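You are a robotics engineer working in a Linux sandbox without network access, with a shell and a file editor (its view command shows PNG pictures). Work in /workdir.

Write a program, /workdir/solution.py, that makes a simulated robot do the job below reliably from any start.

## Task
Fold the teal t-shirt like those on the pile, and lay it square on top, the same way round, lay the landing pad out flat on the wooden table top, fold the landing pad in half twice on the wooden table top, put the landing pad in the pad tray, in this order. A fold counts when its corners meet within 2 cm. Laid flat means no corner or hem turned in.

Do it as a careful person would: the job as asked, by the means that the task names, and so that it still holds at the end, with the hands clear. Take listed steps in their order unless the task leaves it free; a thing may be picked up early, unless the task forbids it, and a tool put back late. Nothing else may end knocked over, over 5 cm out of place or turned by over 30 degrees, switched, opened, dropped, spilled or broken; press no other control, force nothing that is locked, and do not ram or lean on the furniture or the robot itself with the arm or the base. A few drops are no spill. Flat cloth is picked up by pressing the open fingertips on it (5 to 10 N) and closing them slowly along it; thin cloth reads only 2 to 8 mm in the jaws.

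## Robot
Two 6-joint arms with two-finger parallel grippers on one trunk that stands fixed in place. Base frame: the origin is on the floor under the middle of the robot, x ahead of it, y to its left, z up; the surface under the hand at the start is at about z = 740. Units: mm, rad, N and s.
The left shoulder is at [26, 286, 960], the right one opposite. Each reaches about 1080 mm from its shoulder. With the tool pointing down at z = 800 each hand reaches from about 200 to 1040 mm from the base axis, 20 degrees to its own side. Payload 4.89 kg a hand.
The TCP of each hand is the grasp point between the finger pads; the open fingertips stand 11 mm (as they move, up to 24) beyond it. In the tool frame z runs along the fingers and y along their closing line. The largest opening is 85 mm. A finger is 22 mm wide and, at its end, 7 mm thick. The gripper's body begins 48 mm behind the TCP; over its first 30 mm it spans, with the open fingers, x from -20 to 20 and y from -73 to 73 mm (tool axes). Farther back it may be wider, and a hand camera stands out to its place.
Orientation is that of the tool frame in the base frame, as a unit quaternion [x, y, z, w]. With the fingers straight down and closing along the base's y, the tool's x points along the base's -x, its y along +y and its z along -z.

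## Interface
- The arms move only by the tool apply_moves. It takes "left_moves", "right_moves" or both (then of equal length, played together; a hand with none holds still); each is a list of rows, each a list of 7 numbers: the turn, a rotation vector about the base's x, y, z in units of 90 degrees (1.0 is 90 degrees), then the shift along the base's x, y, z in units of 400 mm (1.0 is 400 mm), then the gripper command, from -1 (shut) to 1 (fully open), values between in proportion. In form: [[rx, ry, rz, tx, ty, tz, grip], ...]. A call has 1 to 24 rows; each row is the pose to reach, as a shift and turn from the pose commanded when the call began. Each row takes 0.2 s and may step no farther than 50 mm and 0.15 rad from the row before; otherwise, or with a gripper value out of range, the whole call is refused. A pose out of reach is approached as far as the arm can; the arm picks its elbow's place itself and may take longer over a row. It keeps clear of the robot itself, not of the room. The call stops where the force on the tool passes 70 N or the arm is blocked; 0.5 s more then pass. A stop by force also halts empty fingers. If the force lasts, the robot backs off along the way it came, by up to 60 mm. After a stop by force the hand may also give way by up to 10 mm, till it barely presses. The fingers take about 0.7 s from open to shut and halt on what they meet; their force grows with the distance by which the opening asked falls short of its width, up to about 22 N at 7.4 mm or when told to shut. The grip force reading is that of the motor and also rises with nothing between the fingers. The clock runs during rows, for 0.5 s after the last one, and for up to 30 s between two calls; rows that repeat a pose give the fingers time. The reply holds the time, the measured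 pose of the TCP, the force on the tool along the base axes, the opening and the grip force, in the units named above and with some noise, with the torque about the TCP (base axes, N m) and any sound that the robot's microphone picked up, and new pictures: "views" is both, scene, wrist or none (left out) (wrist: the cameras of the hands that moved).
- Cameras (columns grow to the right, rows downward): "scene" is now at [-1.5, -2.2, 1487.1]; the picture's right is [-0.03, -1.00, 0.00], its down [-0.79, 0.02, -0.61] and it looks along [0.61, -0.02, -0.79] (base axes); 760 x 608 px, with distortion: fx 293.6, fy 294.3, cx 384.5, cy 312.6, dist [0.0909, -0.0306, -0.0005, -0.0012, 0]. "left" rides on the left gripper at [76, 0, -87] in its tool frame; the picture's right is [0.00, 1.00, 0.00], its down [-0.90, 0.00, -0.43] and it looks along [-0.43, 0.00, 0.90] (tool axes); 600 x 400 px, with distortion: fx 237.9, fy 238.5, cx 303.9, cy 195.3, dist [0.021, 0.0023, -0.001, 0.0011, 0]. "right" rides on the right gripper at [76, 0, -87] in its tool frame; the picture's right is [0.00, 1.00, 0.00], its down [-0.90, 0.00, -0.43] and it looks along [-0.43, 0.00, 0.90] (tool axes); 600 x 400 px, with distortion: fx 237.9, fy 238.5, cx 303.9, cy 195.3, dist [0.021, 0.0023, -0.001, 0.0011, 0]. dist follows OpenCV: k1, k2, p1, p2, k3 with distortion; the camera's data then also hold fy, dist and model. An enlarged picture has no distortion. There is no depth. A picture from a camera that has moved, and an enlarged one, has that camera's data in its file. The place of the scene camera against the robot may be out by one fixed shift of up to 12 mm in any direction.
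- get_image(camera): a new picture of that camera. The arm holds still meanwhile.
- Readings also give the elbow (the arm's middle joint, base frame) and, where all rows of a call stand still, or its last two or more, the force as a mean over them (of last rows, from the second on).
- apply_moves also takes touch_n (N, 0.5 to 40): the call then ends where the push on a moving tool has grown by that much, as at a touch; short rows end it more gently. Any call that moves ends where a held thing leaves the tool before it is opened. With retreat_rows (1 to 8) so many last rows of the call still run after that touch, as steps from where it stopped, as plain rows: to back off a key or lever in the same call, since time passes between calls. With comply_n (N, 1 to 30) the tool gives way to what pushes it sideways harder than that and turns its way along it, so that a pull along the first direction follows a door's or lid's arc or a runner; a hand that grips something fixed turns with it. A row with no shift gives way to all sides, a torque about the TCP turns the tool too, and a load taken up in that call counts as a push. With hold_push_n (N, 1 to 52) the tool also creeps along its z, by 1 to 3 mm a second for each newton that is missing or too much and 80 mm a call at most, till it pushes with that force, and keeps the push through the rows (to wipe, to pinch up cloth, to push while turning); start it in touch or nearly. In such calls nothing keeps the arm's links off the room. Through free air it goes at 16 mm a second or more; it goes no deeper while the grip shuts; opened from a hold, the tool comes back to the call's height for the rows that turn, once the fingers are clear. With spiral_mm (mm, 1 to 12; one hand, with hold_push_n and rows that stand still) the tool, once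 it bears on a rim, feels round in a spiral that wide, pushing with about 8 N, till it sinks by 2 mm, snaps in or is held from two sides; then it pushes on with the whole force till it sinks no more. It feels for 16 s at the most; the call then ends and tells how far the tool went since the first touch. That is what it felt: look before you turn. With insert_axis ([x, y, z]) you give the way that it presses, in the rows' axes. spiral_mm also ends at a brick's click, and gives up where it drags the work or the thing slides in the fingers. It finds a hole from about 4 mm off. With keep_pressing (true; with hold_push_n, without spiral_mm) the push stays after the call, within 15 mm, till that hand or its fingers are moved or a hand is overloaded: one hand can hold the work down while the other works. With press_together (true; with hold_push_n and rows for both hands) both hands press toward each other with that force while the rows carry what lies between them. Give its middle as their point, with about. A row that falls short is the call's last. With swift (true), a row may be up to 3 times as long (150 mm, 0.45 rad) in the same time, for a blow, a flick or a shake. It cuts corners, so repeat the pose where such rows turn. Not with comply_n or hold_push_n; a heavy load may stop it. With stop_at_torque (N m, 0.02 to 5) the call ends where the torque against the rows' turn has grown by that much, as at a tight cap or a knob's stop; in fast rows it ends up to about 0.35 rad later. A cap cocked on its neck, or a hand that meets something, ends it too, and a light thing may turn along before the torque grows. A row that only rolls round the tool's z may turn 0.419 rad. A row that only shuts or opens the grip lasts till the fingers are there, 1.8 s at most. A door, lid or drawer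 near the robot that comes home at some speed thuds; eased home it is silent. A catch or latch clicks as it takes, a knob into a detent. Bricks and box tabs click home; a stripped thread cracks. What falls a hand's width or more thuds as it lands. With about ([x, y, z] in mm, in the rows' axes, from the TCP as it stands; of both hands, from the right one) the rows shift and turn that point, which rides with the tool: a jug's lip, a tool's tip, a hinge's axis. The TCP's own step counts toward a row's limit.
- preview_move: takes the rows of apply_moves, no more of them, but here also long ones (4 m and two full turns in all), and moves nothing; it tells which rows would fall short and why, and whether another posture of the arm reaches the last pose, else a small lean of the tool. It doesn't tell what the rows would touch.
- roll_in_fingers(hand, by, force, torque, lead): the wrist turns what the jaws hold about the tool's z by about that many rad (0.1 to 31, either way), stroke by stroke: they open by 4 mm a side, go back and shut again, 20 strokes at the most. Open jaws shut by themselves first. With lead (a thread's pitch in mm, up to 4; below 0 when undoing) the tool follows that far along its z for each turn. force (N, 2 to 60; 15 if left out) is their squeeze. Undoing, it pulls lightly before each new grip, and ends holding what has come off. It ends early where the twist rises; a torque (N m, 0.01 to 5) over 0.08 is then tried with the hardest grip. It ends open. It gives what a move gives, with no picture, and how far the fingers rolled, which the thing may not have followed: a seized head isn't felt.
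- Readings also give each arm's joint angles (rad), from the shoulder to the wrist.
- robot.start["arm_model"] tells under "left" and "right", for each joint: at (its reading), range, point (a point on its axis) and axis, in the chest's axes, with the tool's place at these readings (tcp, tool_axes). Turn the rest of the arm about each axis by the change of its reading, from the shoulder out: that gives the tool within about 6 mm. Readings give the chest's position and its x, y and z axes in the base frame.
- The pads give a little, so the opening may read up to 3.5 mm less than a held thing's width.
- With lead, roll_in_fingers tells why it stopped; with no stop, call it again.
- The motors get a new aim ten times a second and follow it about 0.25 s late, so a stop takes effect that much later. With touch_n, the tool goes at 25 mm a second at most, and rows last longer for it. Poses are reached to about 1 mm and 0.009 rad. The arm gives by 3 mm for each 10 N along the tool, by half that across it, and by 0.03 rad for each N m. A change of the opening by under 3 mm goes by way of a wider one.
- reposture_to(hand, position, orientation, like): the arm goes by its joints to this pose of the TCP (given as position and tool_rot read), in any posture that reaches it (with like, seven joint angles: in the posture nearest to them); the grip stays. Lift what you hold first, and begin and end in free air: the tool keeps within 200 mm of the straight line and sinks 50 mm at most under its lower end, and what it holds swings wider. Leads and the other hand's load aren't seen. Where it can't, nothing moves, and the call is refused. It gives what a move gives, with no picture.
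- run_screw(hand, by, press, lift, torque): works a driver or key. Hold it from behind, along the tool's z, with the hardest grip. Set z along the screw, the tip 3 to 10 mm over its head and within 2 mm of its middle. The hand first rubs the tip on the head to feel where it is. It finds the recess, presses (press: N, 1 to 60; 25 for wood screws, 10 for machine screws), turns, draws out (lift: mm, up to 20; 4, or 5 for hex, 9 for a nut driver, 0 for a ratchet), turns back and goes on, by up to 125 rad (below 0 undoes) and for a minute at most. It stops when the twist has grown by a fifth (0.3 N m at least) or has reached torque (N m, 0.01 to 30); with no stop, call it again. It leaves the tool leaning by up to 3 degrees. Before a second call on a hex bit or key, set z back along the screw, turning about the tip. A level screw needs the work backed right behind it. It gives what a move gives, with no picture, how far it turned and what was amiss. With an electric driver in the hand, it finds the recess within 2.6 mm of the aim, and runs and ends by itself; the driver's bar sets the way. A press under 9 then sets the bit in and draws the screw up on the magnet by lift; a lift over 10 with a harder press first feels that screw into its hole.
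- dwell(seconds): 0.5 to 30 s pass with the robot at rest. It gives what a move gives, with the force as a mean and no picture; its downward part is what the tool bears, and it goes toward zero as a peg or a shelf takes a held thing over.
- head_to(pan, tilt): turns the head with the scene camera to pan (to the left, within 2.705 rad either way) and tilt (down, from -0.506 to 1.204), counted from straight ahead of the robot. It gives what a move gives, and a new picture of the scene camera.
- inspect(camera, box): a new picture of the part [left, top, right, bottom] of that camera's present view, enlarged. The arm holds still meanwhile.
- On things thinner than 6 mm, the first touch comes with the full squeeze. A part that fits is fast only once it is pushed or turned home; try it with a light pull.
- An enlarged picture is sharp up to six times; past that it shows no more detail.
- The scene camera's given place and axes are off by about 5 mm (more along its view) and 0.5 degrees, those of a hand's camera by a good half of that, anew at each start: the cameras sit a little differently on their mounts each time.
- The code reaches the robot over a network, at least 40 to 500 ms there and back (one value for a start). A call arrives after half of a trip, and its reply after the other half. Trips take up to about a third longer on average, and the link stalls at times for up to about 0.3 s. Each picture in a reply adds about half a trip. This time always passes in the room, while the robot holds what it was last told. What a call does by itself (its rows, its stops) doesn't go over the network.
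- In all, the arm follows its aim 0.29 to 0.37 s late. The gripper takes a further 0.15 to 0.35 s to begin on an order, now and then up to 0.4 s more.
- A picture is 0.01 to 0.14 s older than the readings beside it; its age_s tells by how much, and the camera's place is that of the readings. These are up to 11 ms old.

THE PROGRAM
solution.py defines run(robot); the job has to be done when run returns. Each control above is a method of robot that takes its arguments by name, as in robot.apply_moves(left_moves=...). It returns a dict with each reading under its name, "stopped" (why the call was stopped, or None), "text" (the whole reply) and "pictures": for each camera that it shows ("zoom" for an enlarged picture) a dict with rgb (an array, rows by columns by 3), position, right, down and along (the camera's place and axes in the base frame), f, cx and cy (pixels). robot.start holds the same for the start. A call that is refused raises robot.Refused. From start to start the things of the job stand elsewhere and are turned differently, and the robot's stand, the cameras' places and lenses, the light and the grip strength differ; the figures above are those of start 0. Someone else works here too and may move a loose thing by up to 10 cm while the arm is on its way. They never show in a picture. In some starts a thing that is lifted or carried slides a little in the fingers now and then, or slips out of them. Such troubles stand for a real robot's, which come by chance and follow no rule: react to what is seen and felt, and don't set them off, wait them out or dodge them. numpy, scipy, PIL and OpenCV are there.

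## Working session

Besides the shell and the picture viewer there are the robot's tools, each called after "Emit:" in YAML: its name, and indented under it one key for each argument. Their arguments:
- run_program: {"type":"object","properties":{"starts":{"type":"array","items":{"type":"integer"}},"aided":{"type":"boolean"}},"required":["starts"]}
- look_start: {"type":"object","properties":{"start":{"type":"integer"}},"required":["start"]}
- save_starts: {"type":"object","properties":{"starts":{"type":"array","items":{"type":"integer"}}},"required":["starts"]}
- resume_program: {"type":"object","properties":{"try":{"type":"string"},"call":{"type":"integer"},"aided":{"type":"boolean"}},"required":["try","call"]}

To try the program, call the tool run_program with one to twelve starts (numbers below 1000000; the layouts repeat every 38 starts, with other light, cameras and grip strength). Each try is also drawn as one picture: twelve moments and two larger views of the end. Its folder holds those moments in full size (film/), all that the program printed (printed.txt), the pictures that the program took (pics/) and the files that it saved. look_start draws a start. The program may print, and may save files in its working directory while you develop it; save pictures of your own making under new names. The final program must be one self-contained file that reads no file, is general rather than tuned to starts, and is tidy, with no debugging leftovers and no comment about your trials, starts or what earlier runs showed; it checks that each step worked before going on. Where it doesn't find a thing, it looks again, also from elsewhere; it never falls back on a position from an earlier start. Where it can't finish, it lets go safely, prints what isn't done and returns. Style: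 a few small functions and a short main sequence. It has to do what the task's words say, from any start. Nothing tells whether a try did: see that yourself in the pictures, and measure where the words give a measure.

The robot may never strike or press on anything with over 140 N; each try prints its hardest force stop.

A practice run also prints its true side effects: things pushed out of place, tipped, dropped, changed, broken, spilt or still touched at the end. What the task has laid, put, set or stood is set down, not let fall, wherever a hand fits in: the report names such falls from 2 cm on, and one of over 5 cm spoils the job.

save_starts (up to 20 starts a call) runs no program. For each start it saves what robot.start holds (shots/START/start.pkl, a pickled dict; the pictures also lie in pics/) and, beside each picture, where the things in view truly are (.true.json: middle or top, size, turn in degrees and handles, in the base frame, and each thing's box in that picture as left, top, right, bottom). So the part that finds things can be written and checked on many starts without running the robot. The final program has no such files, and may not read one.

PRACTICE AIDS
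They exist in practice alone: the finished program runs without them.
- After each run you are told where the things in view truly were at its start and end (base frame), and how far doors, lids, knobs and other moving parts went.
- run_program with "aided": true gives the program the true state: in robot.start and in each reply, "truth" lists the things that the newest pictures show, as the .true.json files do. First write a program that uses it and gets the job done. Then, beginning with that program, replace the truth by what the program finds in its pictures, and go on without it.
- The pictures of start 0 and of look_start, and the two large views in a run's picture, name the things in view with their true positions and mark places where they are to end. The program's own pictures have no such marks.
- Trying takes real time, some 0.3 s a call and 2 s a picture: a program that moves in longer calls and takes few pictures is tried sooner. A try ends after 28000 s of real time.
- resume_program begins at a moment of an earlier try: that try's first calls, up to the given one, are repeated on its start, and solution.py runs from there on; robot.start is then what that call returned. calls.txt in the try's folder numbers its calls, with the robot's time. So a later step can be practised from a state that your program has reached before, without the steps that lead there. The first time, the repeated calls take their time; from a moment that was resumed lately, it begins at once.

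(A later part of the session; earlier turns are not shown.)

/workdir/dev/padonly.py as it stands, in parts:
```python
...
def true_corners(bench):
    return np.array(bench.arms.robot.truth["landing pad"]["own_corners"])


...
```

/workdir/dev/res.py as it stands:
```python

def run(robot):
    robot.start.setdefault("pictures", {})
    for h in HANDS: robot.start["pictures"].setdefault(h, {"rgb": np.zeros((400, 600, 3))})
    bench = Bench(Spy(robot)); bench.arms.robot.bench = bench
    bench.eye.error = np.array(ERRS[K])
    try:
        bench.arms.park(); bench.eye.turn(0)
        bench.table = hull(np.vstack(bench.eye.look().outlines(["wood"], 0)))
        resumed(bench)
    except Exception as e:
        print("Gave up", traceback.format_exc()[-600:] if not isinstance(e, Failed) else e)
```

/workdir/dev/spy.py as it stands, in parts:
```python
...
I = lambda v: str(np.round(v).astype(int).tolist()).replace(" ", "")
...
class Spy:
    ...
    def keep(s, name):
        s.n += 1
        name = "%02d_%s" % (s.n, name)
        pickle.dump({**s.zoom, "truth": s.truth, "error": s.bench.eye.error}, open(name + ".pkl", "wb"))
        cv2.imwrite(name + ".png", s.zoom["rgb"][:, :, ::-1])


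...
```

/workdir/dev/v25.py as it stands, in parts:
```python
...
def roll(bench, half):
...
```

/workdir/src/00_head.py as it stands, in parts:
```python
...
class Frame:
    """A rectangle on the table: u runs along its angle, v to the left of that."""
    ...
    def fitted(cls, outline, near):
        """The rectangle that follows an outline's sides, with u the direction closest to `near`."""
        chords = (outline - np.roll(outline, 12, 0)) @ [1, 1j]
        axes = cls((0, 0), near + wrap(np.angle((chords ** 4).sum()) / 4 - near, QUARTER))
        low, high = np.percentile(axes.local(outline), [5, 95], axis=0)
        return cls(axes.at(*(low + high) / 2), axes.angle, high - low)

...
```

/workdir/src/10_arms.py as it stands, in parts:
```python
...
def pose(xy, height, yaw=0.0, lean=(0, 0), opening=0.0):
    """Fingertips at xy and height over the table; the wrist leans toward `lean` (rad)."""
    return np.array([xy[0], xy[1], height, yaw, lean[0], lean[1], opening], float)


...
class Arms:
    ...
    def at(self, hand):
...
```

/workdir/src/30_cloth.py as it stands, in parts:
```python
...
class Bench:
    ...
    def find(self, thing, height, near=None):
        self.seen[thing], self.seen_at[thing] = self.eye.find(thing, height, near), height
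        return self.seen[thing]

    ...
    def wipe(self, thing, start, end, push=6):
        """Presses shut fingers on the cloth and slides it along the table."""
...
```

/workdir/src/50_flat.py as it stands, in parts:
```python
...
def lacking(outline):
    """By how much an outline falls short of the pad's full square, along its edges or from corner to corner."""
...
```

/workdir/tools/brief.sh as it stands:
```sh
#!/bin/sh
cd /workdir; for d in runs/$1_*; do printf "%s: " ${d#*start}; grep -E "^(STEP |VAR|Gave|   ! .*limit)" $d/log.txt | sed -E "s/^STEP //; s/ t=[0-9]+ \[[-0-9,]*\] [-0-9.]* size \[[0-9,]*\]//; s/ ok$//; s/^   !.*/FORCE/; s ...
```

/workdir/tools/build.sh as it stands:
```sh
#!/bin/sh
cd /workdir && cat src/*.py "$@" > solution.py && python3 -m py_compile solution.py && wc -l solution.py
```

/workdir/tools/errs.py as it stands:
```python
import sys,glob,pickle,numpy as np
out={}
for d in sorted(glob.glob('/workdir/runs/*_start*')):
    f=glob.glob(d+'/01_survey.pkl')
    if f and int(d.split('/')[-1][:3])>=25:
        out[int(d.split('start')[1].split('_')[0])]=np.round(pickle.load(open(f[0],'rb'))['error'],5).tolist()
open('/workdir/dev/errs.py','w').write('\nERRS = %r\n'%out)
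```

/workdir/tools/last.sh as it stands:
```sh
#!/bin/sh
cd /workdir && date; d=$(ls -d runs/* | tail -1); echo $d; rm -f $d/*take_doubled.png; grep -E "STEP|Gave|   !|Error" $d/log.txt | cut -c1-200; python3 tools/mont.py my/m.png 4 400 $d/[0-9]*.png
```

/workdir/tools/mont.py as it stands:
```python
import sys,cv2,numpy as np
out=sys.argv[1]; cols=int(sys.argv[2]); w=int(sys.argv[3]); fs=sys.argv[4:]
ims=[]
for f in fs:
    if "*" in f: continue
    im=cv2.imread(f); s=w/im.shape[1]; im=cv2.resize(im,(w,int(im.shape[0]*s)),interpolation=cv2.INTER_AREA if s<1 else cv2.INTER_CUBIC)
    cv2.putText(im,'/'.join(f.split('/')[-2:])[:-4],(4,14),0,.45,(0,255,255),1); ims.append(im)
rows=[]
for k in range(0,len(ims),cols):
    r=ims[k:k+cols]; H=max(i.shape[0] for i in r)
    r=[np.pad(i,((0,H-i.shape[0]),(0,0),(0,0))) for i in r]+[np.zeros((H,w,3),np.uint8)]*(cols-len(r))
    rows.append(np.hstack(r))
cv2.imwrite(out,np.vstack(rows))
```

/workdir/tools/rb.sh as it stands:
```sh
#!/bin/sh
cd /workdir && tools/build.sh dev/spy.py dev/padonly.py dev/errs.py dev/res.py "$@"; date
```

Emit:
run_program:
  starts: [76,78,79,80,83,84,85,86,88,89,92,98]
  aided: true

```text
start 76: the program ran to its end; ended at 334 s after 178 calls; force stops 0; side effects: none; picture: runs/078_start76/film.png
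truly, at the start (base frame, mm): teal t-shirt middle [606.0, -300.0, 742.0], its own corners (two of the hem, then the upper outer ends) [[375.0, -133.0, 742.0], [375.0, -466.0, 742.0], [721.0, -552.0, 743.0], [721.0, -47.0, 743.0]], the middle of its top edge [809.0, -300.0, 742.0], 100% lying open; landing pad middle [520.0, 118.0, 741.0], its own corners [[302.0, 285.0, 731.0], [355.0, -93.0, 741.0], [729.0, -44.0, 744.0], [675.0, 334.0, 741.0]], 100% lying open; wooden table top top [705.0, -300.0, 740.0], turned -90.0 degrees; pad tray top [910.0, 336.0, 744.0], turned -171.0 degrees
truly, at the end (base frame, mm): teal t-shirt middle [545.0, -931.0, 777.0], its own corners (two of the hem, then the upper outer ends) [[481.0, -915.0, 742.0], [454.0, -988.0, 742.0], [544.0, -1005.0, 741.0], [540.0, -906.0, 741.0]], the middle of its top edge [567.0, -867.0, 742.0], 18% lying open; landing pad middle [598.0, -58.0, 742.0], its own corners [[413.0, 70.0, 741.0], [404.0, -236.0, 741.0], [781.0, -247.0, 741.0], [779.0, 133.0, 742.0]], 96% lying open; wooden table top top [705.0, -300.0, 740.0], turned -90.0 degrees; pad tray top [910.0, 336.0, 744.0], turned -171.0 degrees; pad tray middle [910.0, 336.0, 757.0], turned -171.0 degrees

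start 78: the program ran to its end; ended at 231 s after 94 calls; force stops 0; side effects: none; picture: runs/078_start78/film.png
truly, at the start (base frame, mm): teal t-shirt middle [506.0, -150.0, 742.0], its own corners (two of the hem, then the upper outer ends) [[275.0, 17.0, 742.0], [275.0, -317.0, 742.0], [621.0, -402.0, 743.0], [621.0, 102.0, 743.0]], the middle of its top edge [709.0, -150.0, 742.0], 100% lying open; landing pad middle [399.0, 246.0, 740.0], its own corners [[210.0, 445.0, 731.0], [207.0, 63.0, 728.0], [581.0, 54.0, 747.0], [586.0, 435.0, 741.0]], 100% lying open; wooden table top top [605.0, -150.0, 740.0], turned -90.0 degrees; pad tray top [803.0, 288.0, 744.0], turned -163.0 degrees; pad tray middle [803.0, 288.0, 757.0], turned -163.0 degrees; folded teal t-shirt middle [445.0, -555.0, 771.0], turned -89.0 degrees; folded teal t-shirt middle [455.0, -551.0, 750.0], turned -91.0 degrees
truly, at the end (base frame, mm): teal t-shirt middle [449.0, -786.0, 777.0], its own corners (two of the hem, then the upper outer ends) [[378.0, -767.0, 742.0], [375.0, -861.0, 742.0], [445.0, -851.0, 741.0], [445.0, -732.0, 741.0]], the middle of its top edge [490.0, -837.0, 742.0], 18% lying open; landing pad middle [806.0, 273.0, 749.0], its own corners [[675.0, 298.0, 747.0], [689.0, 300.0, 745.0], [688.0, 301.0, 749.0], [683.0, 297.0, 748.0]], 27% lying open; wooden table top top [605.0, -150.0, 740.0], turned -90.0 degrees; pad tray top [803.0, 288.0, 744.0], turned -163.0 degrees; folded teal t-shirt middle [445.0, -555.0, 771.0], turned -89.0 degrees; folded teal t-shirt middle [455.0, -551.0, 750.0], turned -91.0 degrees

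start 79: the program ran to its end; ended at 215 s after 95 calls; force stops 0; side effects: none; picture: runs/078_start79/film.png
truly, at the start (base frame, mm): teal t-shirt middle [606.0, -150.0, 742.0], its own corners (two of the hem, then the upper outer ends) [[375.0, 17.0, 742.0], [375.0, -316.0, 742.0], [721.0, -402.0, 743.0], [721.0, 102.0, 743.0]], the middle of its top edge [809.0, -150.0, 742.0], 100% lying open; landing pad middle [483.0, 261.0, 739.0], its own corners [[313.0, 435.0, 686.0], [313.0, 56.0, 731.0], [686.0, 92.0, 748.0], [644.0, 471.0, 741.0]], 100% lying open; wooden table top top [705.0, -150.0, 740.0], turned -90.0 degrees; pad tray top [868.0, 253.0, 744.0], turned 1.0 degrees; pad tray middle [868.0, 253.0, 757.0], turned 1.0 degrees; folded teal t-shirt middle [545.0, -555.0, 771.0], turned -89.0 degrees; folded teal t-shirt middle [555.0, -551.0, 750.0], turned -91.0 degrees
truly, at the end (base frame, mm): teal t-shirt middle [553.0, -772.0, 768.0], its own corners (two of the hem, then the upper outer ends) [[508.0, -808.0, 742.0], [486.0, -863.0, 742.0], [538.0, -849.0, 741.0], [514.0, -748.0, 741.0]], the middle of its top edge [601.0, -847.0, 747.0], 23% lying open; landing pad middle [878.0, 262.0, 748.0], its own corners [[774.0, 349.0, 747.0], [789.0, 353.0, 745.0], [786.0, 339.0, 749.0], [788.0, 344.0, 748.0]], 26% lying open; wooden table top top [705.0, -150.0, 740.0], turned -90.0 degrees; pad tray top [868.0, 253.0, 744.0], turned 0.0 degrees; folded teal t-shirt middle [545.0, -555.0, 771.0], turned -89.0 degrees; folded teal t-shirt middle [555.0, -551.0, 750.0], turned -91.0 degrees

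start 80: the program ran to its end; ended at 205 s after 92 calls; force stops 0; side effects: none; picture: runs/078_start80/film.png
truly, at the start (base frame, mm): teal t-shirt middle [606.0, -300.0, 742.0], its own corners (two of the hem, then the upper outer ends) [[375.0, -133.0, 742.0], [375.0, -466.0, 742.0], [721.0, -552.0, 743.0], [721.0, -47.0, 742.0]], the middle of its top edge [809.0, -300.0, 742.0], 100% lying open; landing pad middle [531.0, 105.0, 741.0], its own corners [[324.0, 289.0, 741.0], [350.0, -92.0, 741.0], [727.0, -72.0, 746.0], [702.0, 308.0, 741.0]], 100% lying open; wooden table top top [705.0, -300.0, 740.0], turned -90.0 degrees; pad tray top [895.0, 173.0, 744.0], turned -64.0 degrees; pad tray middle [895.0, 173.0, 757.0], turned -64.0 degrees; folded teal t-shirt middle [545.0, -704.0, 771.0], turned -89.0 degrees; folded teal t-shirt middle [555.0, -700.0, 750.0], turned -91.0 degrees
truly, at the end (base frame, mm): teal t-shirt middle [543.0, -921.0, 778.0], its own corners (two of the hem, then the upper outer ends) [[476.0, -910.0, 741.0], [475.0, -999.0, 742.0], [538.0, -985.0, 741.0], [562.0, -879.0, 741.0]], the middle of its top edge [572.0, -973.0, 749.0], 18% lying open; landing pad middle [904.0, 166.0, 748.0], its own corners [[771.0, 178.0, 745.0], [783.0, 189.0, 745.0], [781.0, 179.0, 749.0], [782.0, 177.0, 748.0]], 27% lying open; wooden table top top [705.0, -300.0, 740.0], turned -90.0 degrees; pad tray top [895.0, 173.0, 744.0], turned -64.0 degrees; folded teal t-shirt middle [545.0, -704.0, 771.0], turned -89.0 degrees; folded teal t-shirt middle [555.0, -700.0, 750.0], turned -91.0 degrees

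start 83: the program ran to its end; ended at 240 s after 111 calls; force stops 0; side effects: none; picture: runs/078_start83/film.png
truly, at the start (base frame, mm): teal t-shirt middle [556.0, -200.0, 742.0], its own corners (two of the hem, then the upper outer ends) [[325.0, -33.0, 742.0], [325.0, -366.0, 742.0], [671.0, -452.0, 743.0], [671.0, 52.0, 743.0]], the middle of its top edge [759.0, -200.0, 742.0], 100% lying open; landing pad middle [432.0, 218.0, 739.0], its own corners [[259.0, 431.0, 727.0], [267.0, 52.0, 686.0], [598.0, 13.0, 749.0], [631.0, 393.0, 741.0]], 99% lying open; wooden table top top [655.0, -200.0, 740.0], turned -90.0 degrees; pad tray top [787.0, 396.0, 744.0], turned 6.0 degrees; pad tray middle [787.0, 396.0, 757.0], turned 6.0 degrees
truly, at the end (base frame, mm): teal t-shirt middle [496.0, -826.0, 776.0], its own corners (two of the hem, then the upper outer ends) [[438.0, -759.0, 742.0], [433.0, -854.0, 742.0], [494.0, -880.0, 741.0], [495.0, -776.0, 741.0]], the middle of its top edge [568.0, -854.0, 743.0], 18% lying open; landing pad middle [794.0, 405.0, 749.0], its own corners [[682.0, 482.0, 747.0], [696.0, 486.0, 745.0], [695.0, 472.0, 749.0], [698.0, 477.0, 748.0]], 27% lying open; wooden table top top [655.0, -200.0, 740.0], turned -90.0 degrees; pad tray top [789.0, 397.0, 744.0], turned 6.0 degrees; folded teal t-shirt middle [495.0, -605.0, 771.0], turned -89.0 degrees; folded teal t-shirt middle [505.0, -601.0, 750.0], turned -91.0 degrees; pad tray middle [789.0, 397.0, 757.0], turned 6.0 degrees

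start 84: the program ran to its end; ended at 234 s after 109 calls; force stops 0; side effects: none; picture: runs/078_start84/film.png
truly, at the start (base frame, mm): teal t-shirt middle [506.0, -250.0, 742.0], its own corners (two of the hem, then the upper outer ends) [[275.0, -83.0, 742.0], [275.0, -416.0, 742.0], [621.0, -502.0, 743.0], [621.0, 2.0, 743.0]], the middle of its top edge [709.0, -250.0, 742.0], 100% lying open; landing pad middle [379.0, 159.0, 738.0], its own corners [[212.0, 336.0, 685.0], [209.0, -44.0, 726.0], [580.0, -13.0, 748.0], [543.0, 367.0, 741.0]], 98% lying open; wooden table top top [605.0, -250.0, 740.0], turned -90.0 degrees; pad tray top [732.0, 375.0, 744.0], turned -18.0 degrees; pad tray middle [732.0, 375.0, 757.0], turned -18.0 degrees
truly, at the end (base frame, mm): teal t-shirt middle [446.0, -882.0, 774.0], its own corners (two of the hem, then the upper outer ends) [[394.0, -881.0, 741.0], [378.0, -936.0, 741.0], [469.0, -916.0, 741.0], [447.0, -799.0, 741.0]], the middle of its top edge [552.0, -908.0, 752.0], 18% lying open; landing pad middle [731.0, 385.0, 748.0], its own corners [[611.0, 321.0, 748.0], [615.0, 335.0, 745.0], [625.0, 326.0, 750.0], [625.0, 333.0, 748.0]], 27% lying open; wooden table top top [605.0, -250.0, 740.0], turned -90.0 degrees; pad tray top [732.0, 375.0, 744.0], turned -18.0 degrees; folded teal t-shirt middle [445.0, -655.0, 771.0], turned -89.0 degrees; folded teal t-shirt middle [455.0, -651.0, 750.0], turned -91.0 degrees; pad tray middle [732.0, 375.0, 757.0], turned -18.0 degrees

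start 85: the program ran to its end; ended at 231 s after 110 calls; force stops 0; side effects: none; picture: runs/078_start85/film.png
truly, at the start (base frame, mm): teal t-shirt middle [556.0, -200.0, 742.0], its own corners (two of the hem, then the upper outer ends) [[325.0, -33.0, 742.0], [325.0, -367.0, 742.0], [671.0, -452.0, 743.0], [671.0, 52.0, 743.0]], the middle of its top edge [759.0, -200.0, 742.0], 100% lying open; landing pad middle [457.0, 218.0, 740.0], its own corners [[319.0, 458.0, 741.0], [259.0, 90.0, 690.0], [587.0, -12.0, 747.0], [684.0, 356.0, 741.0]], 100% lying open; wooden table top top [655.0, -200.0, 740.0], turned -90.0 degrees; pad tray top [830.0, 377.0, 744.0], turned 174.0 degrees; pad tray middle [830.0, 377.0, 757.0], turned 174.0 degrees
truly, at the end (base frame, mm): teal t-shirt middle [499.0, -830.0, 777.0], its own corners (two of the hem, then the upper outer ends) [[427.0, -786.0, 742.0], [417.0, -874.0, 742.0], [514.0, -855.0, 741.0], [504.0, -793.0, 741.0]], the middle of its top edge [587.0, -865.0, 742.0], 17% lying open; landing pad middle [821.0, 386.0, 748.0], its own corners [[718.0, 297.0, 747.0], [721.0, 311.0, 745.0], [731.0, 307.0, 749.0], [728.0, 309.0, 748.0]], 27% lying open; wooden table top top [655.0, -200.0, 740.0], turned -90.0 degrees; pad tray top [831.0, 377.0, 744.0], turned 174.0 degrees; folded teal t-shirt middle [495.0, -605.0, 771.0], turned -89.0 degrees; folded teal t-shirt middle [505.0, -601.0, 750.0], turned -91.0 degrees

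start 86: the program ran to its end; ended at 193 s after 94 calls; force stops 0; side effects: none; picture: runs/078_start86/film.png
truly, at the start (base frame, mm): teal t-shirt middle [606.0, -100.0, 742.0], its own corners (two of the hem, then the upper outer ends) [[375.0, 67.0, 742.0], [375.0, -266.0, 742.0], [721.0, -352.0, 743.0], [721.0, 152.0, 743.0]], the middle of its top edge [809.0, -100.0, 742.0], 100% lying open; landing pad middle [505.0, 331.0, 741.0], its own corners [[309.0, 525.0, 733.0], [315.0, 143.0, 738.0], [692.0, 144.0, 749.0], [686.0, 526.0, 741.0]], 100% lying open; wooden table top top [705.0, -100.0, 740.0], turned -90.0 degrees; pad tray top [856.0, 327.0, 744.0], turned -1.0 degrees; folded teal t-shirt middle [545.0, -505.0, 771.0], turned -89.0 degrees; folded teal t-shirt middle [555.0, -501.0, 750.0], turned -91.0 degrees; pad tray middle [856.0, 327.0, 757.0], turned -1.0 degrees
truly, at the end (base frame, mm): teal t-shirt middle [557.0, -729.0, 776.0], its own corners (two of the hem, then the upper outer ends) [[477.0, -696.0, 741.0], [447.0, -770.0, 742.0], [544.0, -804.0, 741.0], [546.0, -684.0, 741.0]], the middle of its top edge [645.0, -672.0, 745.0], 19% lying open; landing pad middle [856.0, 331.0, 749.0], its own corners [[745.0, 406.0, 746.0], [757.0, 404.0, 745.0], [757.0, 396.0, 750.0], [755.0, 402.0, 748.0]], 26% lying open; wooden table top top [705.0, -100.0, 740.0], turned -90.0 degrees; pad tray top [856.0, 327.0, 744.0], turned -1.0 degrees; folded teal t-shirt middle [545.0, -505.0, 771.0], turned -89.0 degrees; folded teal t-shirt middle [555.0, -501.0, 750.0], turned -91.0 degrees

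start 88: the program ran to its end; ended at 218 s after 103 calls; force stops 0; side effects: none; picture: runs/078_start88/film.png
truly, at the start (base frame, mm): teal t-shirt middle [656.0, -200.0, 742.0], its own corners (two of the hem, then the upper outer ends) [[425.0, -33.0, 742.0], [425.0, -367.0, 742.0], [771.0, -452.0, 743.0], [771.0, 52.0, 743.0]], the middle of its top edge [859.0, -200.0, 742.0], 100% lying open; landing pad middle [559.0, 209.0, 741.0], its own corners [[356.0, 395.0, 732.0], [376.0, 14.0, 741.0], [754.0, 30.0, 752.0], [732.0, 410.0, 741.0]], 100% lying open; wooden table top top [755.0, -200.0, 740.0], turned -90.0 degrees; pad tray top [894.0, 444.0, 744.0], turned -5.0 degrees; pad tray middle [894.0, 444.0, 757.0], turned -5.0 degrees; folded teal t-shirt middle [595.0, -605.0, 771.0], turned -89.0 degrees; folded teal t-shirt middle [605.0, -601.0, 750.0], turned -91.0 degrees
truly, at the end (base frame, mm): teal t-shirt middle [585.0, -832.0, 771.0], its own corners (two of the hem, then the upper outer ends) [[543.0, -831.0, 741.0], [495.0, -867.0, 742.0], [626.0, -942.0, 741.0], [569.0, -786.0, 741.0]], the middle of its top edge [677.0, -837.0, 742.0], 21% lying open; landing pad middle [895.0, 445.0, 749.0], its own corners [[787.0, 527.0, 748.0], [801.0, 531.0, 745.0], [803.0, 519.0, 749.0], [800.0, 515.0, 749.0]], 26% lying open; wooden table top top [755.0, -200.0, 740.0], turned -90.0 degrees; pad tray top [894.0, 444.0, 744.0], turned -5.0 degrees; folded teal t-shirt middle [595.0, -605.0, 771.0], turned -89.0 degrees; folded teal t-shirt middle [605.0, -601.0, 750.0], turned -91.0 degrees

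start 89: the program ran to its end; ended at 259 s after 126 calls; force stops 0; side effects: none; picture: runs/078_start89/film.png
truly, at the start (base frame, mm): teal t-shirt middle [656.0, -150.0, 742.0], its own corners (two of the hem, then the upper outer ends) [[425.0, 17.0, 742.0], [425.0, -316.0, 742.0], [771.0, -402.0, 743.0], [771.0, 102.0, 743.0]], the middle of its top edge [859.0, -150.0, 742.0], 100% lying open; landing pad middle [537.0, 264.0, 739.0], its own corners [[363.0, 434.0, 687.0], [367.0, 57.0, 738.0], [742.0, 98.0, 748.0], [695.0, 477.0, 741.0]], 100% lying open; wooden table top top [755.0, -150.0, 740.0], turned -90.0 degrees; pad tray top [918.0, 357.0, 744.0], turned -106.0 degrees; folded teal t-shirt middle [595.0, -555.0, 771.0], turned -89.0 degrees; folded teal t-shirt middle [605.0, -551.0, 750.0], turned -91.0 degrees
truly, at the end (base frame, mm): teal t-shirt middle [600.0, -776.0, 776.0], its own corners (two of the hem, then the upper outer ends) [[553.0, -771.0, 741.0], [549.0, -803.0, 741.0], [600.0, -831.0, 741.0], [566.0, -731.0, 741.0]], the middle of its top edge [670.0, -832.0, 745.0], 18% lying open; landing pad middle [914.0, 357.0, 748.0], its own corners [[804.0, 281.0, 747.0], [807.0, 289.0, 745.0], [818.0, 287.0, 750.0], [816.0, 287.0, 749.0]], 27% lying open; wooden table top top [755.0, -150.0, 740.0], turned -90.0 degrees; pad tray top [918.0, 357.0, 744.0], turned -106.0 degrees; folded teal t-shirt middle [595.0, -555.0, 771.0], turned -89.0 degrees; folded teal t-shirt middle [605.0, -551.0, 750.0], turned -91.0 degrees

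start 92: the program ran to its end; ended at 212 s after 103 calls; force stops 0; side effects: none; picture: runs/078_start92/film.png
truly, at the start (base frame, mm): teal t-shirt middle [606.0, -200.0, 742.0], its own corners (two of the hem, then the upper outer ends) [[375.0, -33.0, 742.0], [375.0, -366.0, 742.0], [721.0, -452.0, 743.0], [721.0, 52.0, 743.0]], the middle of its top edge [809.0, -200.0, 742.0], 100% lying open; landing pad middle [511.0, 218.0, 741.0], its own corners [[309.0, 405.0, 733.0], [327.0, 24.0, 741.0], [705.0, 38.0, 751.0], [685.0, 418.0, 741.0]], 100% lying open; wooden table top top [705.0, -200.0, 740.0], turned -90.0 degrees; pad tray top [870.0, 402.0, 744.0], turned 13.0 degrees
truly, at the end (base frame, mm): teal t-shirt middle [546.0, -830.0, 780.0], its own corners (two of the hem, then the upper outer ends) [[489.0, -784.0, 742.0], [493.0, -838.0, 741.0], [547.0, -901.0, 741.0], [525.0, -796.0, 741.0]], the middle of its top edge [642.0, -851.0, 744.0], 18% lying open; landing pad middle [869.0, 393.0, 749.0], its own corners [[741.0, 433.0, 747.0], [752.0, 435.0, 745.0], [755.0, 429.0, 750.0], [753.0, 431.0, 748.0]], 26% lying open; wooden table top top [705.0, -200.0, 740.0], turned -90.0 degrees; pad tray top [870.0, 402.0, 744.0], turned 13.0 degrees; folded teal t-shirt middle [545.0, -605.0, 771.0], turned -89.0 degrees; folded teal t-shirt middle [555.0, -601.0, 750.0], turned -91.0 degrees

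start 98: the program ran to its end; ended at 255 s after 133 calls; force stops 0; side effects: none; picture: runs/078_start98/film.png
truly, at the start (base frame, mm): teal t-shirt middle [656.0, -250.0, 742.0], its own corners (two of the hem, then the upper outer ends) [[425.0, -83.0, 742.0], [425.0, -416.0, 742.0], [771.0, -502.0, 743.0], [771.0, 3.0, 743.0]], the middle of its top edge [859.0, -250.0, 742.0], 100% lying open; landing pad middle [545.0, 165.0, 739.0], its own corners [[396.0, 399.0, 741.0], [366.0, 26.0, 683.0], [683.0, -58.0, 753.0], [764.0, 313.0, 741.0]], 100% lying open; wooden table top top [755.0, -250.0, 740.0], turned -90.0 degrees; pad tray top [905.0, 350.0, 744.0], turned 34.0 degrees; pad tray middle [905.0, 350.0, 757.0], turned 34.0 degrees; folded teal t-shirt middle [595.0, -654.0, 771.0], turned -89.0 degrees; folded teal t-shirt middle [605.0, -650.0, 750.0], turned -91.0 degrees
truly, at the end (base frame, mm): teal t-shirt middle [596.0, -897.0, 774.0], its own corners (two of the hem, then the upper outer ends) [[531.0, -850.0, 741.0], [507.0, -926.0, 742.0], [597.0, -948.0, 741.0], [596.0, -872.0, 741.0]], the middle of its top edge [613.0, -813.0, 746.0], 18% lying open; landing pad middle [907.0, 358.0, 748.0], its own corners [[772.0, 381.0, 748.0], [784.0, 387.0, 745.0], [788.0, 375.0, 751.0], [790.0, 379.0, 749.0]], 27% lying open; wooden table top top [755.0, -250.0, 740.0], turned -90.0 degrees; pad tray top [905.0, 350.0, 744.0], turned 34.0 degrees; folded teal t-shirt middle [595.0, -654.0, 771.0], turned -89.0 degrees; folded teal t-shirt middle [605.0, -650.0, 750.0], turned -91.0 degrees
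```

```bash
cd /workdir && tools/brief.sh 078
```

```text
76: VAR 8 0.4 0;H 0.94;H 0.95;H 0.95;H 0.97;H 0.97;H 0.96 !budget;flat 0.96 !budget;Gave up budget;
78: VAR 14 0.4 0;H 1.00;flat 1.00;f1 [-12,-12] [8,8] 17 z25;f2 (-12,-12 -5,-5 -16,-2) 17 z24;apart 13;TRAY (-14,-2 -7,1 -1,-1) 14 z32;apart 16;
79: VAR 8 0.15 0;H 1.00;flat 1.00;f1 [-17,-1] [11,12] 17 z28;f2 (-17,-1 -2,6 -12,9) 17 z22;apart 12;TRAY (-15,4 -1,9 -3,14) 16 z27;apart 17;
80: VAR 14 0.15 0;H 1.00;flat 1.00;f1 [-16,-1] [8,4] 16 z27;f2 (-17,-1 -5,7 -17,7) 19 z27;apart 9;TRAY (-16,5 -6,10 -6,8) 16 z27;apart 12;
83: VAR 8 0.3 -4;H 0.99 !pad's corners ;H 1.00 !pad's corners ;H 1.00;flat 1.00;f1 [-15,-2] [12,7] 15 z27;f2 (-15,-1 1,9 -10,11) 18 z25;apart 16;TRAY (-14,2 1,9 -3,14) 17 z29;apart 19;
84: VAR 14 0.3 -4;H 1.00 !pad's corners ;H 1.00 !pad's corners ;H 1.00;flat 1.00;f1 [-13,-2] [10,3] 14 z27;f2 (-13,-1 2,7 -11,9) 17 z25;apart 1;TRAY (-15,1 1,10 -5,12) 18 z29;apart 17;
85: VAR 8 0.4 0;H 0.99 !pad's corners ;H 1.00 !pad's corners ;H 1.00;flat 1.00;f1 [-14,-4] [9,8] 15 z27;f2 (-14,-4 -2,3 -10,6) 15 z23;apart 13;TRAY (-14,-2 -1,7 -3,10) 17 z29;apart 19;
86: VAR 14 0.4 0;H 1.00;flat 1.00;f1 [-11,-13] [8,8] 17 z26;f2 (-12,-12 -3,-5 -12,-3) 17 z25;apart 10;TRAY (-12,-2 -2,2 0,8) 16 z29;apart 18;
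88: VAR 8 0.15 0;H 0.99 !pad's corners ;H 1.00;flat 1.00;f1 [-15,-3] [9,6] 16 z30;f2 (-15,-2 -7,9 -17,10) 20 z23;apart 14;TRAY (-14,5 0,16 3,12) 18 z35;apart 20;
89: VAR 14 0.15 0;H 1.00;H 1.00;flat 1.00;f1 [-13,-5] [9,6] 14 z29;f2 (-14,-4 -6,7 -16,9) 19 z23;apart 15;TRAY (-9,-1 0,9 1,11) 16 z29;apart 19;
92: VAR 8 0.3 -4;H 1.00 !pad's corners ;H 1.00;flat 1.00;f1 [-13,-10] [7,6] 16 z24;f2 (-13,-9 -4,0 -11,1) 16 z26;apart 14;TRAY (-11,-1 0,4 1,7) 15 z32;apart 18;
98: VAR 14 0.3 -4;H 1.00 !pad's corners ;H 1.00;H 1.00;flat 1.00;f1 [-14,-8] [15,1] 17 z27;f2 (-15,-7 0,6 -13,6) 20 z21;apart 15;TRAY (-13,-2 1,10 -3,12) 18 z28;apart 21;
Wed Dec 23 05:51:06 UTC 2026
```

```bash
cd /workdir
grep -E "STEP|BEGIN|   !|hang_out:|TRUE land|hold" runs/078_start76/log.txt | cut -c1-170 | head -64; python3 tools/mont.py my/m.png 3 600 runs/078_start76/0*.png
```

```text
    TRUE land [[[302,285,731],[355,-93,741],[729,-44,744],[675,334,741]],None,748,1]
   hold #7 t=17 w=60 l [558,579,1063] F[-1,1,0] o0.1 g22 r [603,-301,766] F[0,0,7] o4.3 g7
    TRUE land [[[302,285,731],[355,-93,741],[730,-44,741],[675,334,741]],None,743,1]
BEGIN lay_flat #8
BEGIN hang_out #13
   hold #19 t=37 w=145 l [664,268,766] F[1,2,7] o3.0 g8 r [703,2,766] F[0,-3,6] o2.6 g6
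    TRUE land [[[309,283,739],[375,-94,741],[723,3,741],[681,290,741]],None,760,0.94]
    TRUE land [[[316,285,741],[375,-93,741],[721,6,791],[683,275,777]],None,814,0.93]
    TRUE land [[[318,286,741],[376,-92,741],[723,0,795],[684,281,782]],None,819,0.94]
    TRUE land [[[317,286,741],[378,-92,741],[724,-6,795],[683,287,782]],None,819,0.93]
    TRUE land [[[317,286,741],[383,-91,741],[725,-9,796],[681,292,780]],None,817,0.94]
    TRUE land [[[416,159,881],[370,-145,832],[430,-171,1195],[419,136,1184]],None,1220,0.2]
    TRUE land [[[373,160,886],[325,-177,828],[362,-208,1193],[362,100,1182]],None,1217,0.17]
    TRUE land [[[410,131,741],[314,-215,739],[670,-208,808],[666,94,795]],None,832,0.8]
    TRUE land [[[418,129,741],[373,-233,741],[739,-208,746],[732,104,741]],None,772,0.88]
    TRUE land [[[416,129,741],[375,-233,741],[740,-207,741],[729,106,741]],None,772,0.89]
   hold #30 t=64 w=224 l [741,118,762] F[-2,-2,5] o54.8 g2 r [738,-238,762] F[-2,2,4] o55.2 g1
    TRUE land [[[416,125,741],[393,-234,741],[765,-210,740],[747,140,741]],None,770,0.92]
    TRUE land [[[416,125,741],[392,-234,741],[768,-223,741],[747,140,741]],None,770,0.94]
STEP hang_out t=71 [579,-60] 0.03 size [378,354] sides [331,360,376,364] diag [495,516] turn 0.0 top 30 open 0.94 ok
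    TRUE land [[[416,125,741],[392,-234,741],[767,-227,741],[747,140,741]],None,770,0.94]
   hold #41 t=82 w=254 l [762,134,766] F[-1,-3,4] o0.0 g22 r [788,-219,765] F[-2,2,4] o0.0 g22
    TRUE land [[[436,122,741],[417,-234,741],[795,-235,741],[777,148,741]],None,770,0.96]
    TRUE land [[[441,124,741],[417,-234,741],[796,-231,741],[777,147,743]],None,771,0.96]
BEGIN hang_out #47
   hold #53 t=99 w=284 l [763,86,766] F[-1,2,7] o2.7 g10 r [778,-177,766] F[0,0,7] o3.3 g8
    TRUE land [[[445,124,741],[424,-236,741],[794,-192,741],[780,106,741]],None,772,0.88]
    TRUE land [[[445,119,741],[434,-237,741],[794,-181,778],[780,99,785]],None,817,0.84]
    TRUE land [[[446,118,741],[435,-237,741],[793,-185,782],[782,104,785]],None,817,0.84]
    TRUE land [[[406,86,885],[354,-225,883],[438,-206,1186],[440,93,1187]],None,1218,0.22]
    TRUE land [[[351,101,887],[308,-225,880],[357,-208,1186],[358,91,1187]],None,1218,0.19]
    TRUE land [[[396,100,741],[332,-226,741],[647,-202,811],[651,93,813]],None,845,0.76]
    TRUE land [[[396,100,741],[361,-234,741],[735,-213,741],[738,92,741]],None,771,0.88]
    TRUE land [[[396,100,741],[361,-234,741],[735,-215,741],[736,96,741]],None,768,0.88]
   hold #62 t=124 w=344 l [741,103,761] F[-1,0,5] o55.3 g1 r [740,-227,761] F[-2,0,5] o54.9 g2
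    TRUE land [[[397,98,741],[377,-229,741],[754,-247,741],[759,136,741]],None,765,0.95]
STEP hang_out t=130 [574,-61] -0.01 size [383,368] sides [363,328,377,379] diag [495,526] turn 0.1 top 25 open 0.95 ok
   hold #73 t=142 w=373 l [776,119,765] F[-2,-2,5] o0.1 g20 r [771,-236,766] F[-1,2,2] o0.0 g22
    TRUE land [[[417,75,741],[404,-230,741],[782,-248,741],[788,135,741]],None,762,0.97]
BEGIN hang_out #79
    TRUE land [[[417,75,741],[404,-230,741],[782,-245,741],[787,134,741]],None,762,0.97]
   hold #85 t=159 w=401 l [772,73,766] F[-1,1,7] o2.7 g10 r [765,-191,766] F[0,-2,6] o2.5 g9
    TRUE land [[[418,75,741],[409,-232,741],[784,-207,741],[786,91,741]],None,765,0.89]
    TRUE land [[[428,72,741],[423,-235,741],[784,-199,781],[784,86,784]],None,817,0.86]
    TRUE land [[[431,71,741],[426,-235,741],[784,-202,784],[787,91,785]],None,818,0.85]
    TRUE land [[[387,100,885],[356,-226,883],[439,-204,1181],[438,92,1185]],None,1216,0.24]
    TRUE land [[[331,106,888],[315,-223,885],[358,-201,1186],[355,92,1187]],None,1220,0.19]
    TRUE land [[[371,92,741],[344,-224,741],[650,-202,812],[646,90,815]],None,846,0.73]
    TRUE land [[[367,77,741],[362,-235,741],[735,-211,741],[733,91,741]],None,772,0.89]
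    TRUE land [[[368,75,741],[362,-234,741],[734,-213,741],[732,96,741]],None,762,0.89]
   hold #94 t=184 w=456 l [739,104,762] F[-1,-2,5] o53.9 g1 r [738,-223,762] F[-2,1,4] o54.3 g2
    TRUE land [[[387,73,741],[377,-232,741],[753,-247,741],[754,136,741]],None,761,0.96]
STEP hang_out t=190 [572,-62] -0.00 size [383,366] sides [371,305,377,380] diag [486,525] turn 0.2 top 21 open 0.95 ok
   hold #105 t=202 w=483 l [770,119,765] F[-1,-2,4] o0.0 g21 r [770,-235,765] F[-2,2,4] o0.2 g22
    TRUE land [[[415,74,741],[405,-231,741],[783,-246,741],[783,138,741]],None,762,0.95]
    TRUE land [[[415,74,741],[405,-231,741],[782,-245,741],[783,135,743]],None,762,0.95]
BEGIN hang_out #111
   hold #117 t=219 w=511 l [766,74,766] F[0,1,7] o3.2 g6 r [767,-191,766] F[0,-3,6] o2.7 g9
    TRUE land [[[416,74,741],[410,-233,741],[783,-206,741],[782,92,741]],None,765,0.89]
    TRUE land [[[425,74,741],[422,-234,741],[781,-191,781],[783,87,783]],None,817,0.85]
    TRUE land [[[428,74,741],[425,-234,741],[783,-198,782],[784,92,784]],None,818,0.85]
    TRUE land [[[390,100,889],[352,-223,882],[438,-207,1183],[437,94,1188]],None,1219,0.25]
    TRUE land [[[335,107,892],[310,-222,880],[354,-209,1185],[355,92,1188]],None,1218,0.19]
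    TRUE land [[[370,88,741],[343,-227,741],[649,-200,813],[652,92,814]],None,848,0.74]
```

View /workdir/my/m.png

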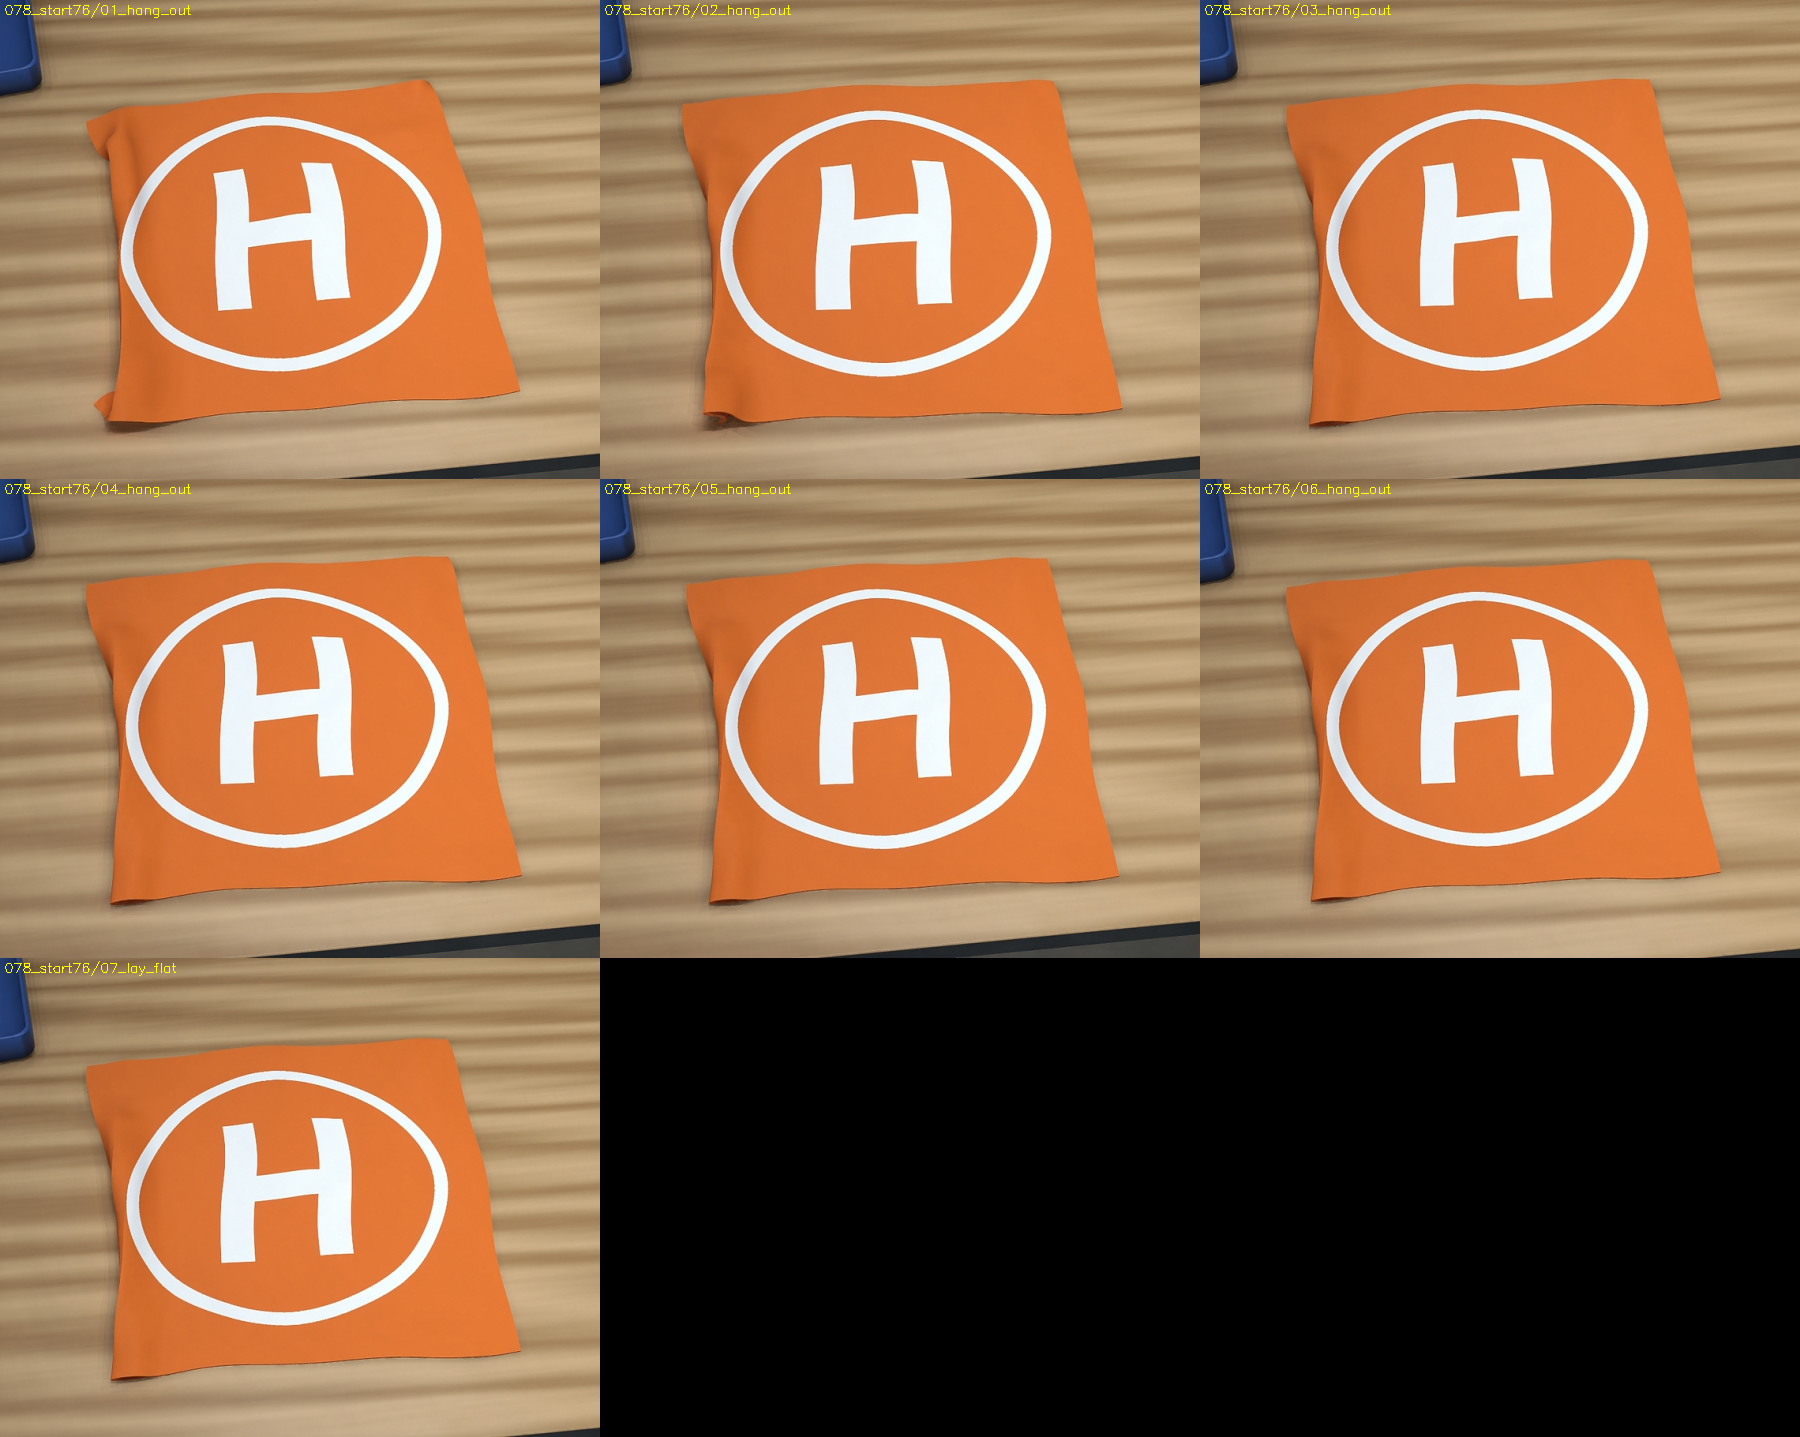

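```bash
cd /workdir && sed -n 70,82p runs/078_start76/calls.txt | cut -c1-150; cat > dev/x.py <<'E'
def st(bench, tag):
    o = bench.find("pad", 2); c = true_corners(bench); bench.arms.robot.keep(tag)
    print("STEP m", tag, "lack %.0f" % lacking(o), I(np.linalg.norm(c - np.roll(c, 1, 0), axis=1)), bench.arms.robot.truth["landing pad"]["top_z"] - 740)
    return o

def resumed(bench):
    bench.find("tray", 25)
    o = st(bench, "start")
    f = Frame.fitted(o, 0)
    bench.wipe("pad", {"right": pose(f.at(0, -140), 3)}, {"right": pose(f.at(0, -270), 3)}, 6)
    o = st(bench, "wiped")
E
tools/rb.sh dev/x.py
```

```text
70 135.9 s apply_moves
71 136.0 s inspect
72 137.7 s apply_moves
73 141.7 s apply_moves
74 142.9 s apply_moves
75 146.9 s apply_moves
76 147.1 s inspect
77 147.5 s inspect
78 147.9 s inspect
79 148.3 s inspect
80 148.8 s inspect
81 149.2 s inspect
82 153.5 s apply_moves
1097 solution.py
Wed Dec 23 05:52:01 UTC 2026
```

Emit:
resume_program:
  try: "078_start76"
  call: 75
  aided: true

```text
start 76: the program ran to its end; ended at 165 s after 14 calls; force stops 0; side effects: none; picture: runs/079_start76/film.png
truly, at the start (base frame, mm): teal t-shirt middle [606.0, -300.0, 742.0], its own corners (two of the hem, then the upper outer ends) [[375.0, -133.0, 742.0], [375.0, -466.0, 742.0], [721.0, -552.0, 743.0], [721.0, -47.0, 743.0]], the middle of its top edge [809.0, -300.0, 742.0], 100% lying open; landing pad middle [520.0, 118.0, 741.0], its own corners [[302.0, 285.0, 731.0], [355.0, -93.0, 741.0], [729.0, -44.0, 744.0], [675.0, 334.0, 741.0]], 100% lying open; wooden table top top [705.0, -300.0, 740.0], turned -90.0 degrees; pad tray top [910.0, 336.0, 744.0], turned -171.0 degrees
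truly, at the end (base frame, mm): teal t-shirt middle [545.0, -931.0, 777.0], its own corners (two of the hem, then the upper outer ends) [[481.0, -915.0, 742.0], [454.0, -988.0, 742.0], [544.0, -1005.0, 741.0], [540.0, -906.0, 741.0]], the middle of its top edge [567.0, -867.0, 742.0], 18% lying open; landing pad middle [600.0, -178.0, 741.0], its own corners [[420.0, 23.0, 741.0], [403.0, -357.0, 741.0], [781.0, -370.0, 741.0], [784.0, 8.0, 745.0]], 100% lying open; wooden table top top [705.0, -300.0, 740.0], turned -90.0 degrees; pad tray top [910.0, 336.0, 744.0], turned -171.0 degrees; folded teal t-shirt middle [545.0, -704.0, 771.0], turned -89.0 degrees; folded teal t-shirt middle [555.0, -700.0, 750.0], turned -91.0 degrees
```

```bash
cd /workdir && tools/last.sh
```

```text
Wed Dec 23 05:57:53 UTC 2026
runs/079_start76
STEP m start lack 46 [375,305,378,380] 22.0
STEP m wiped lack 15 [364,380,378,378] 8.0
```

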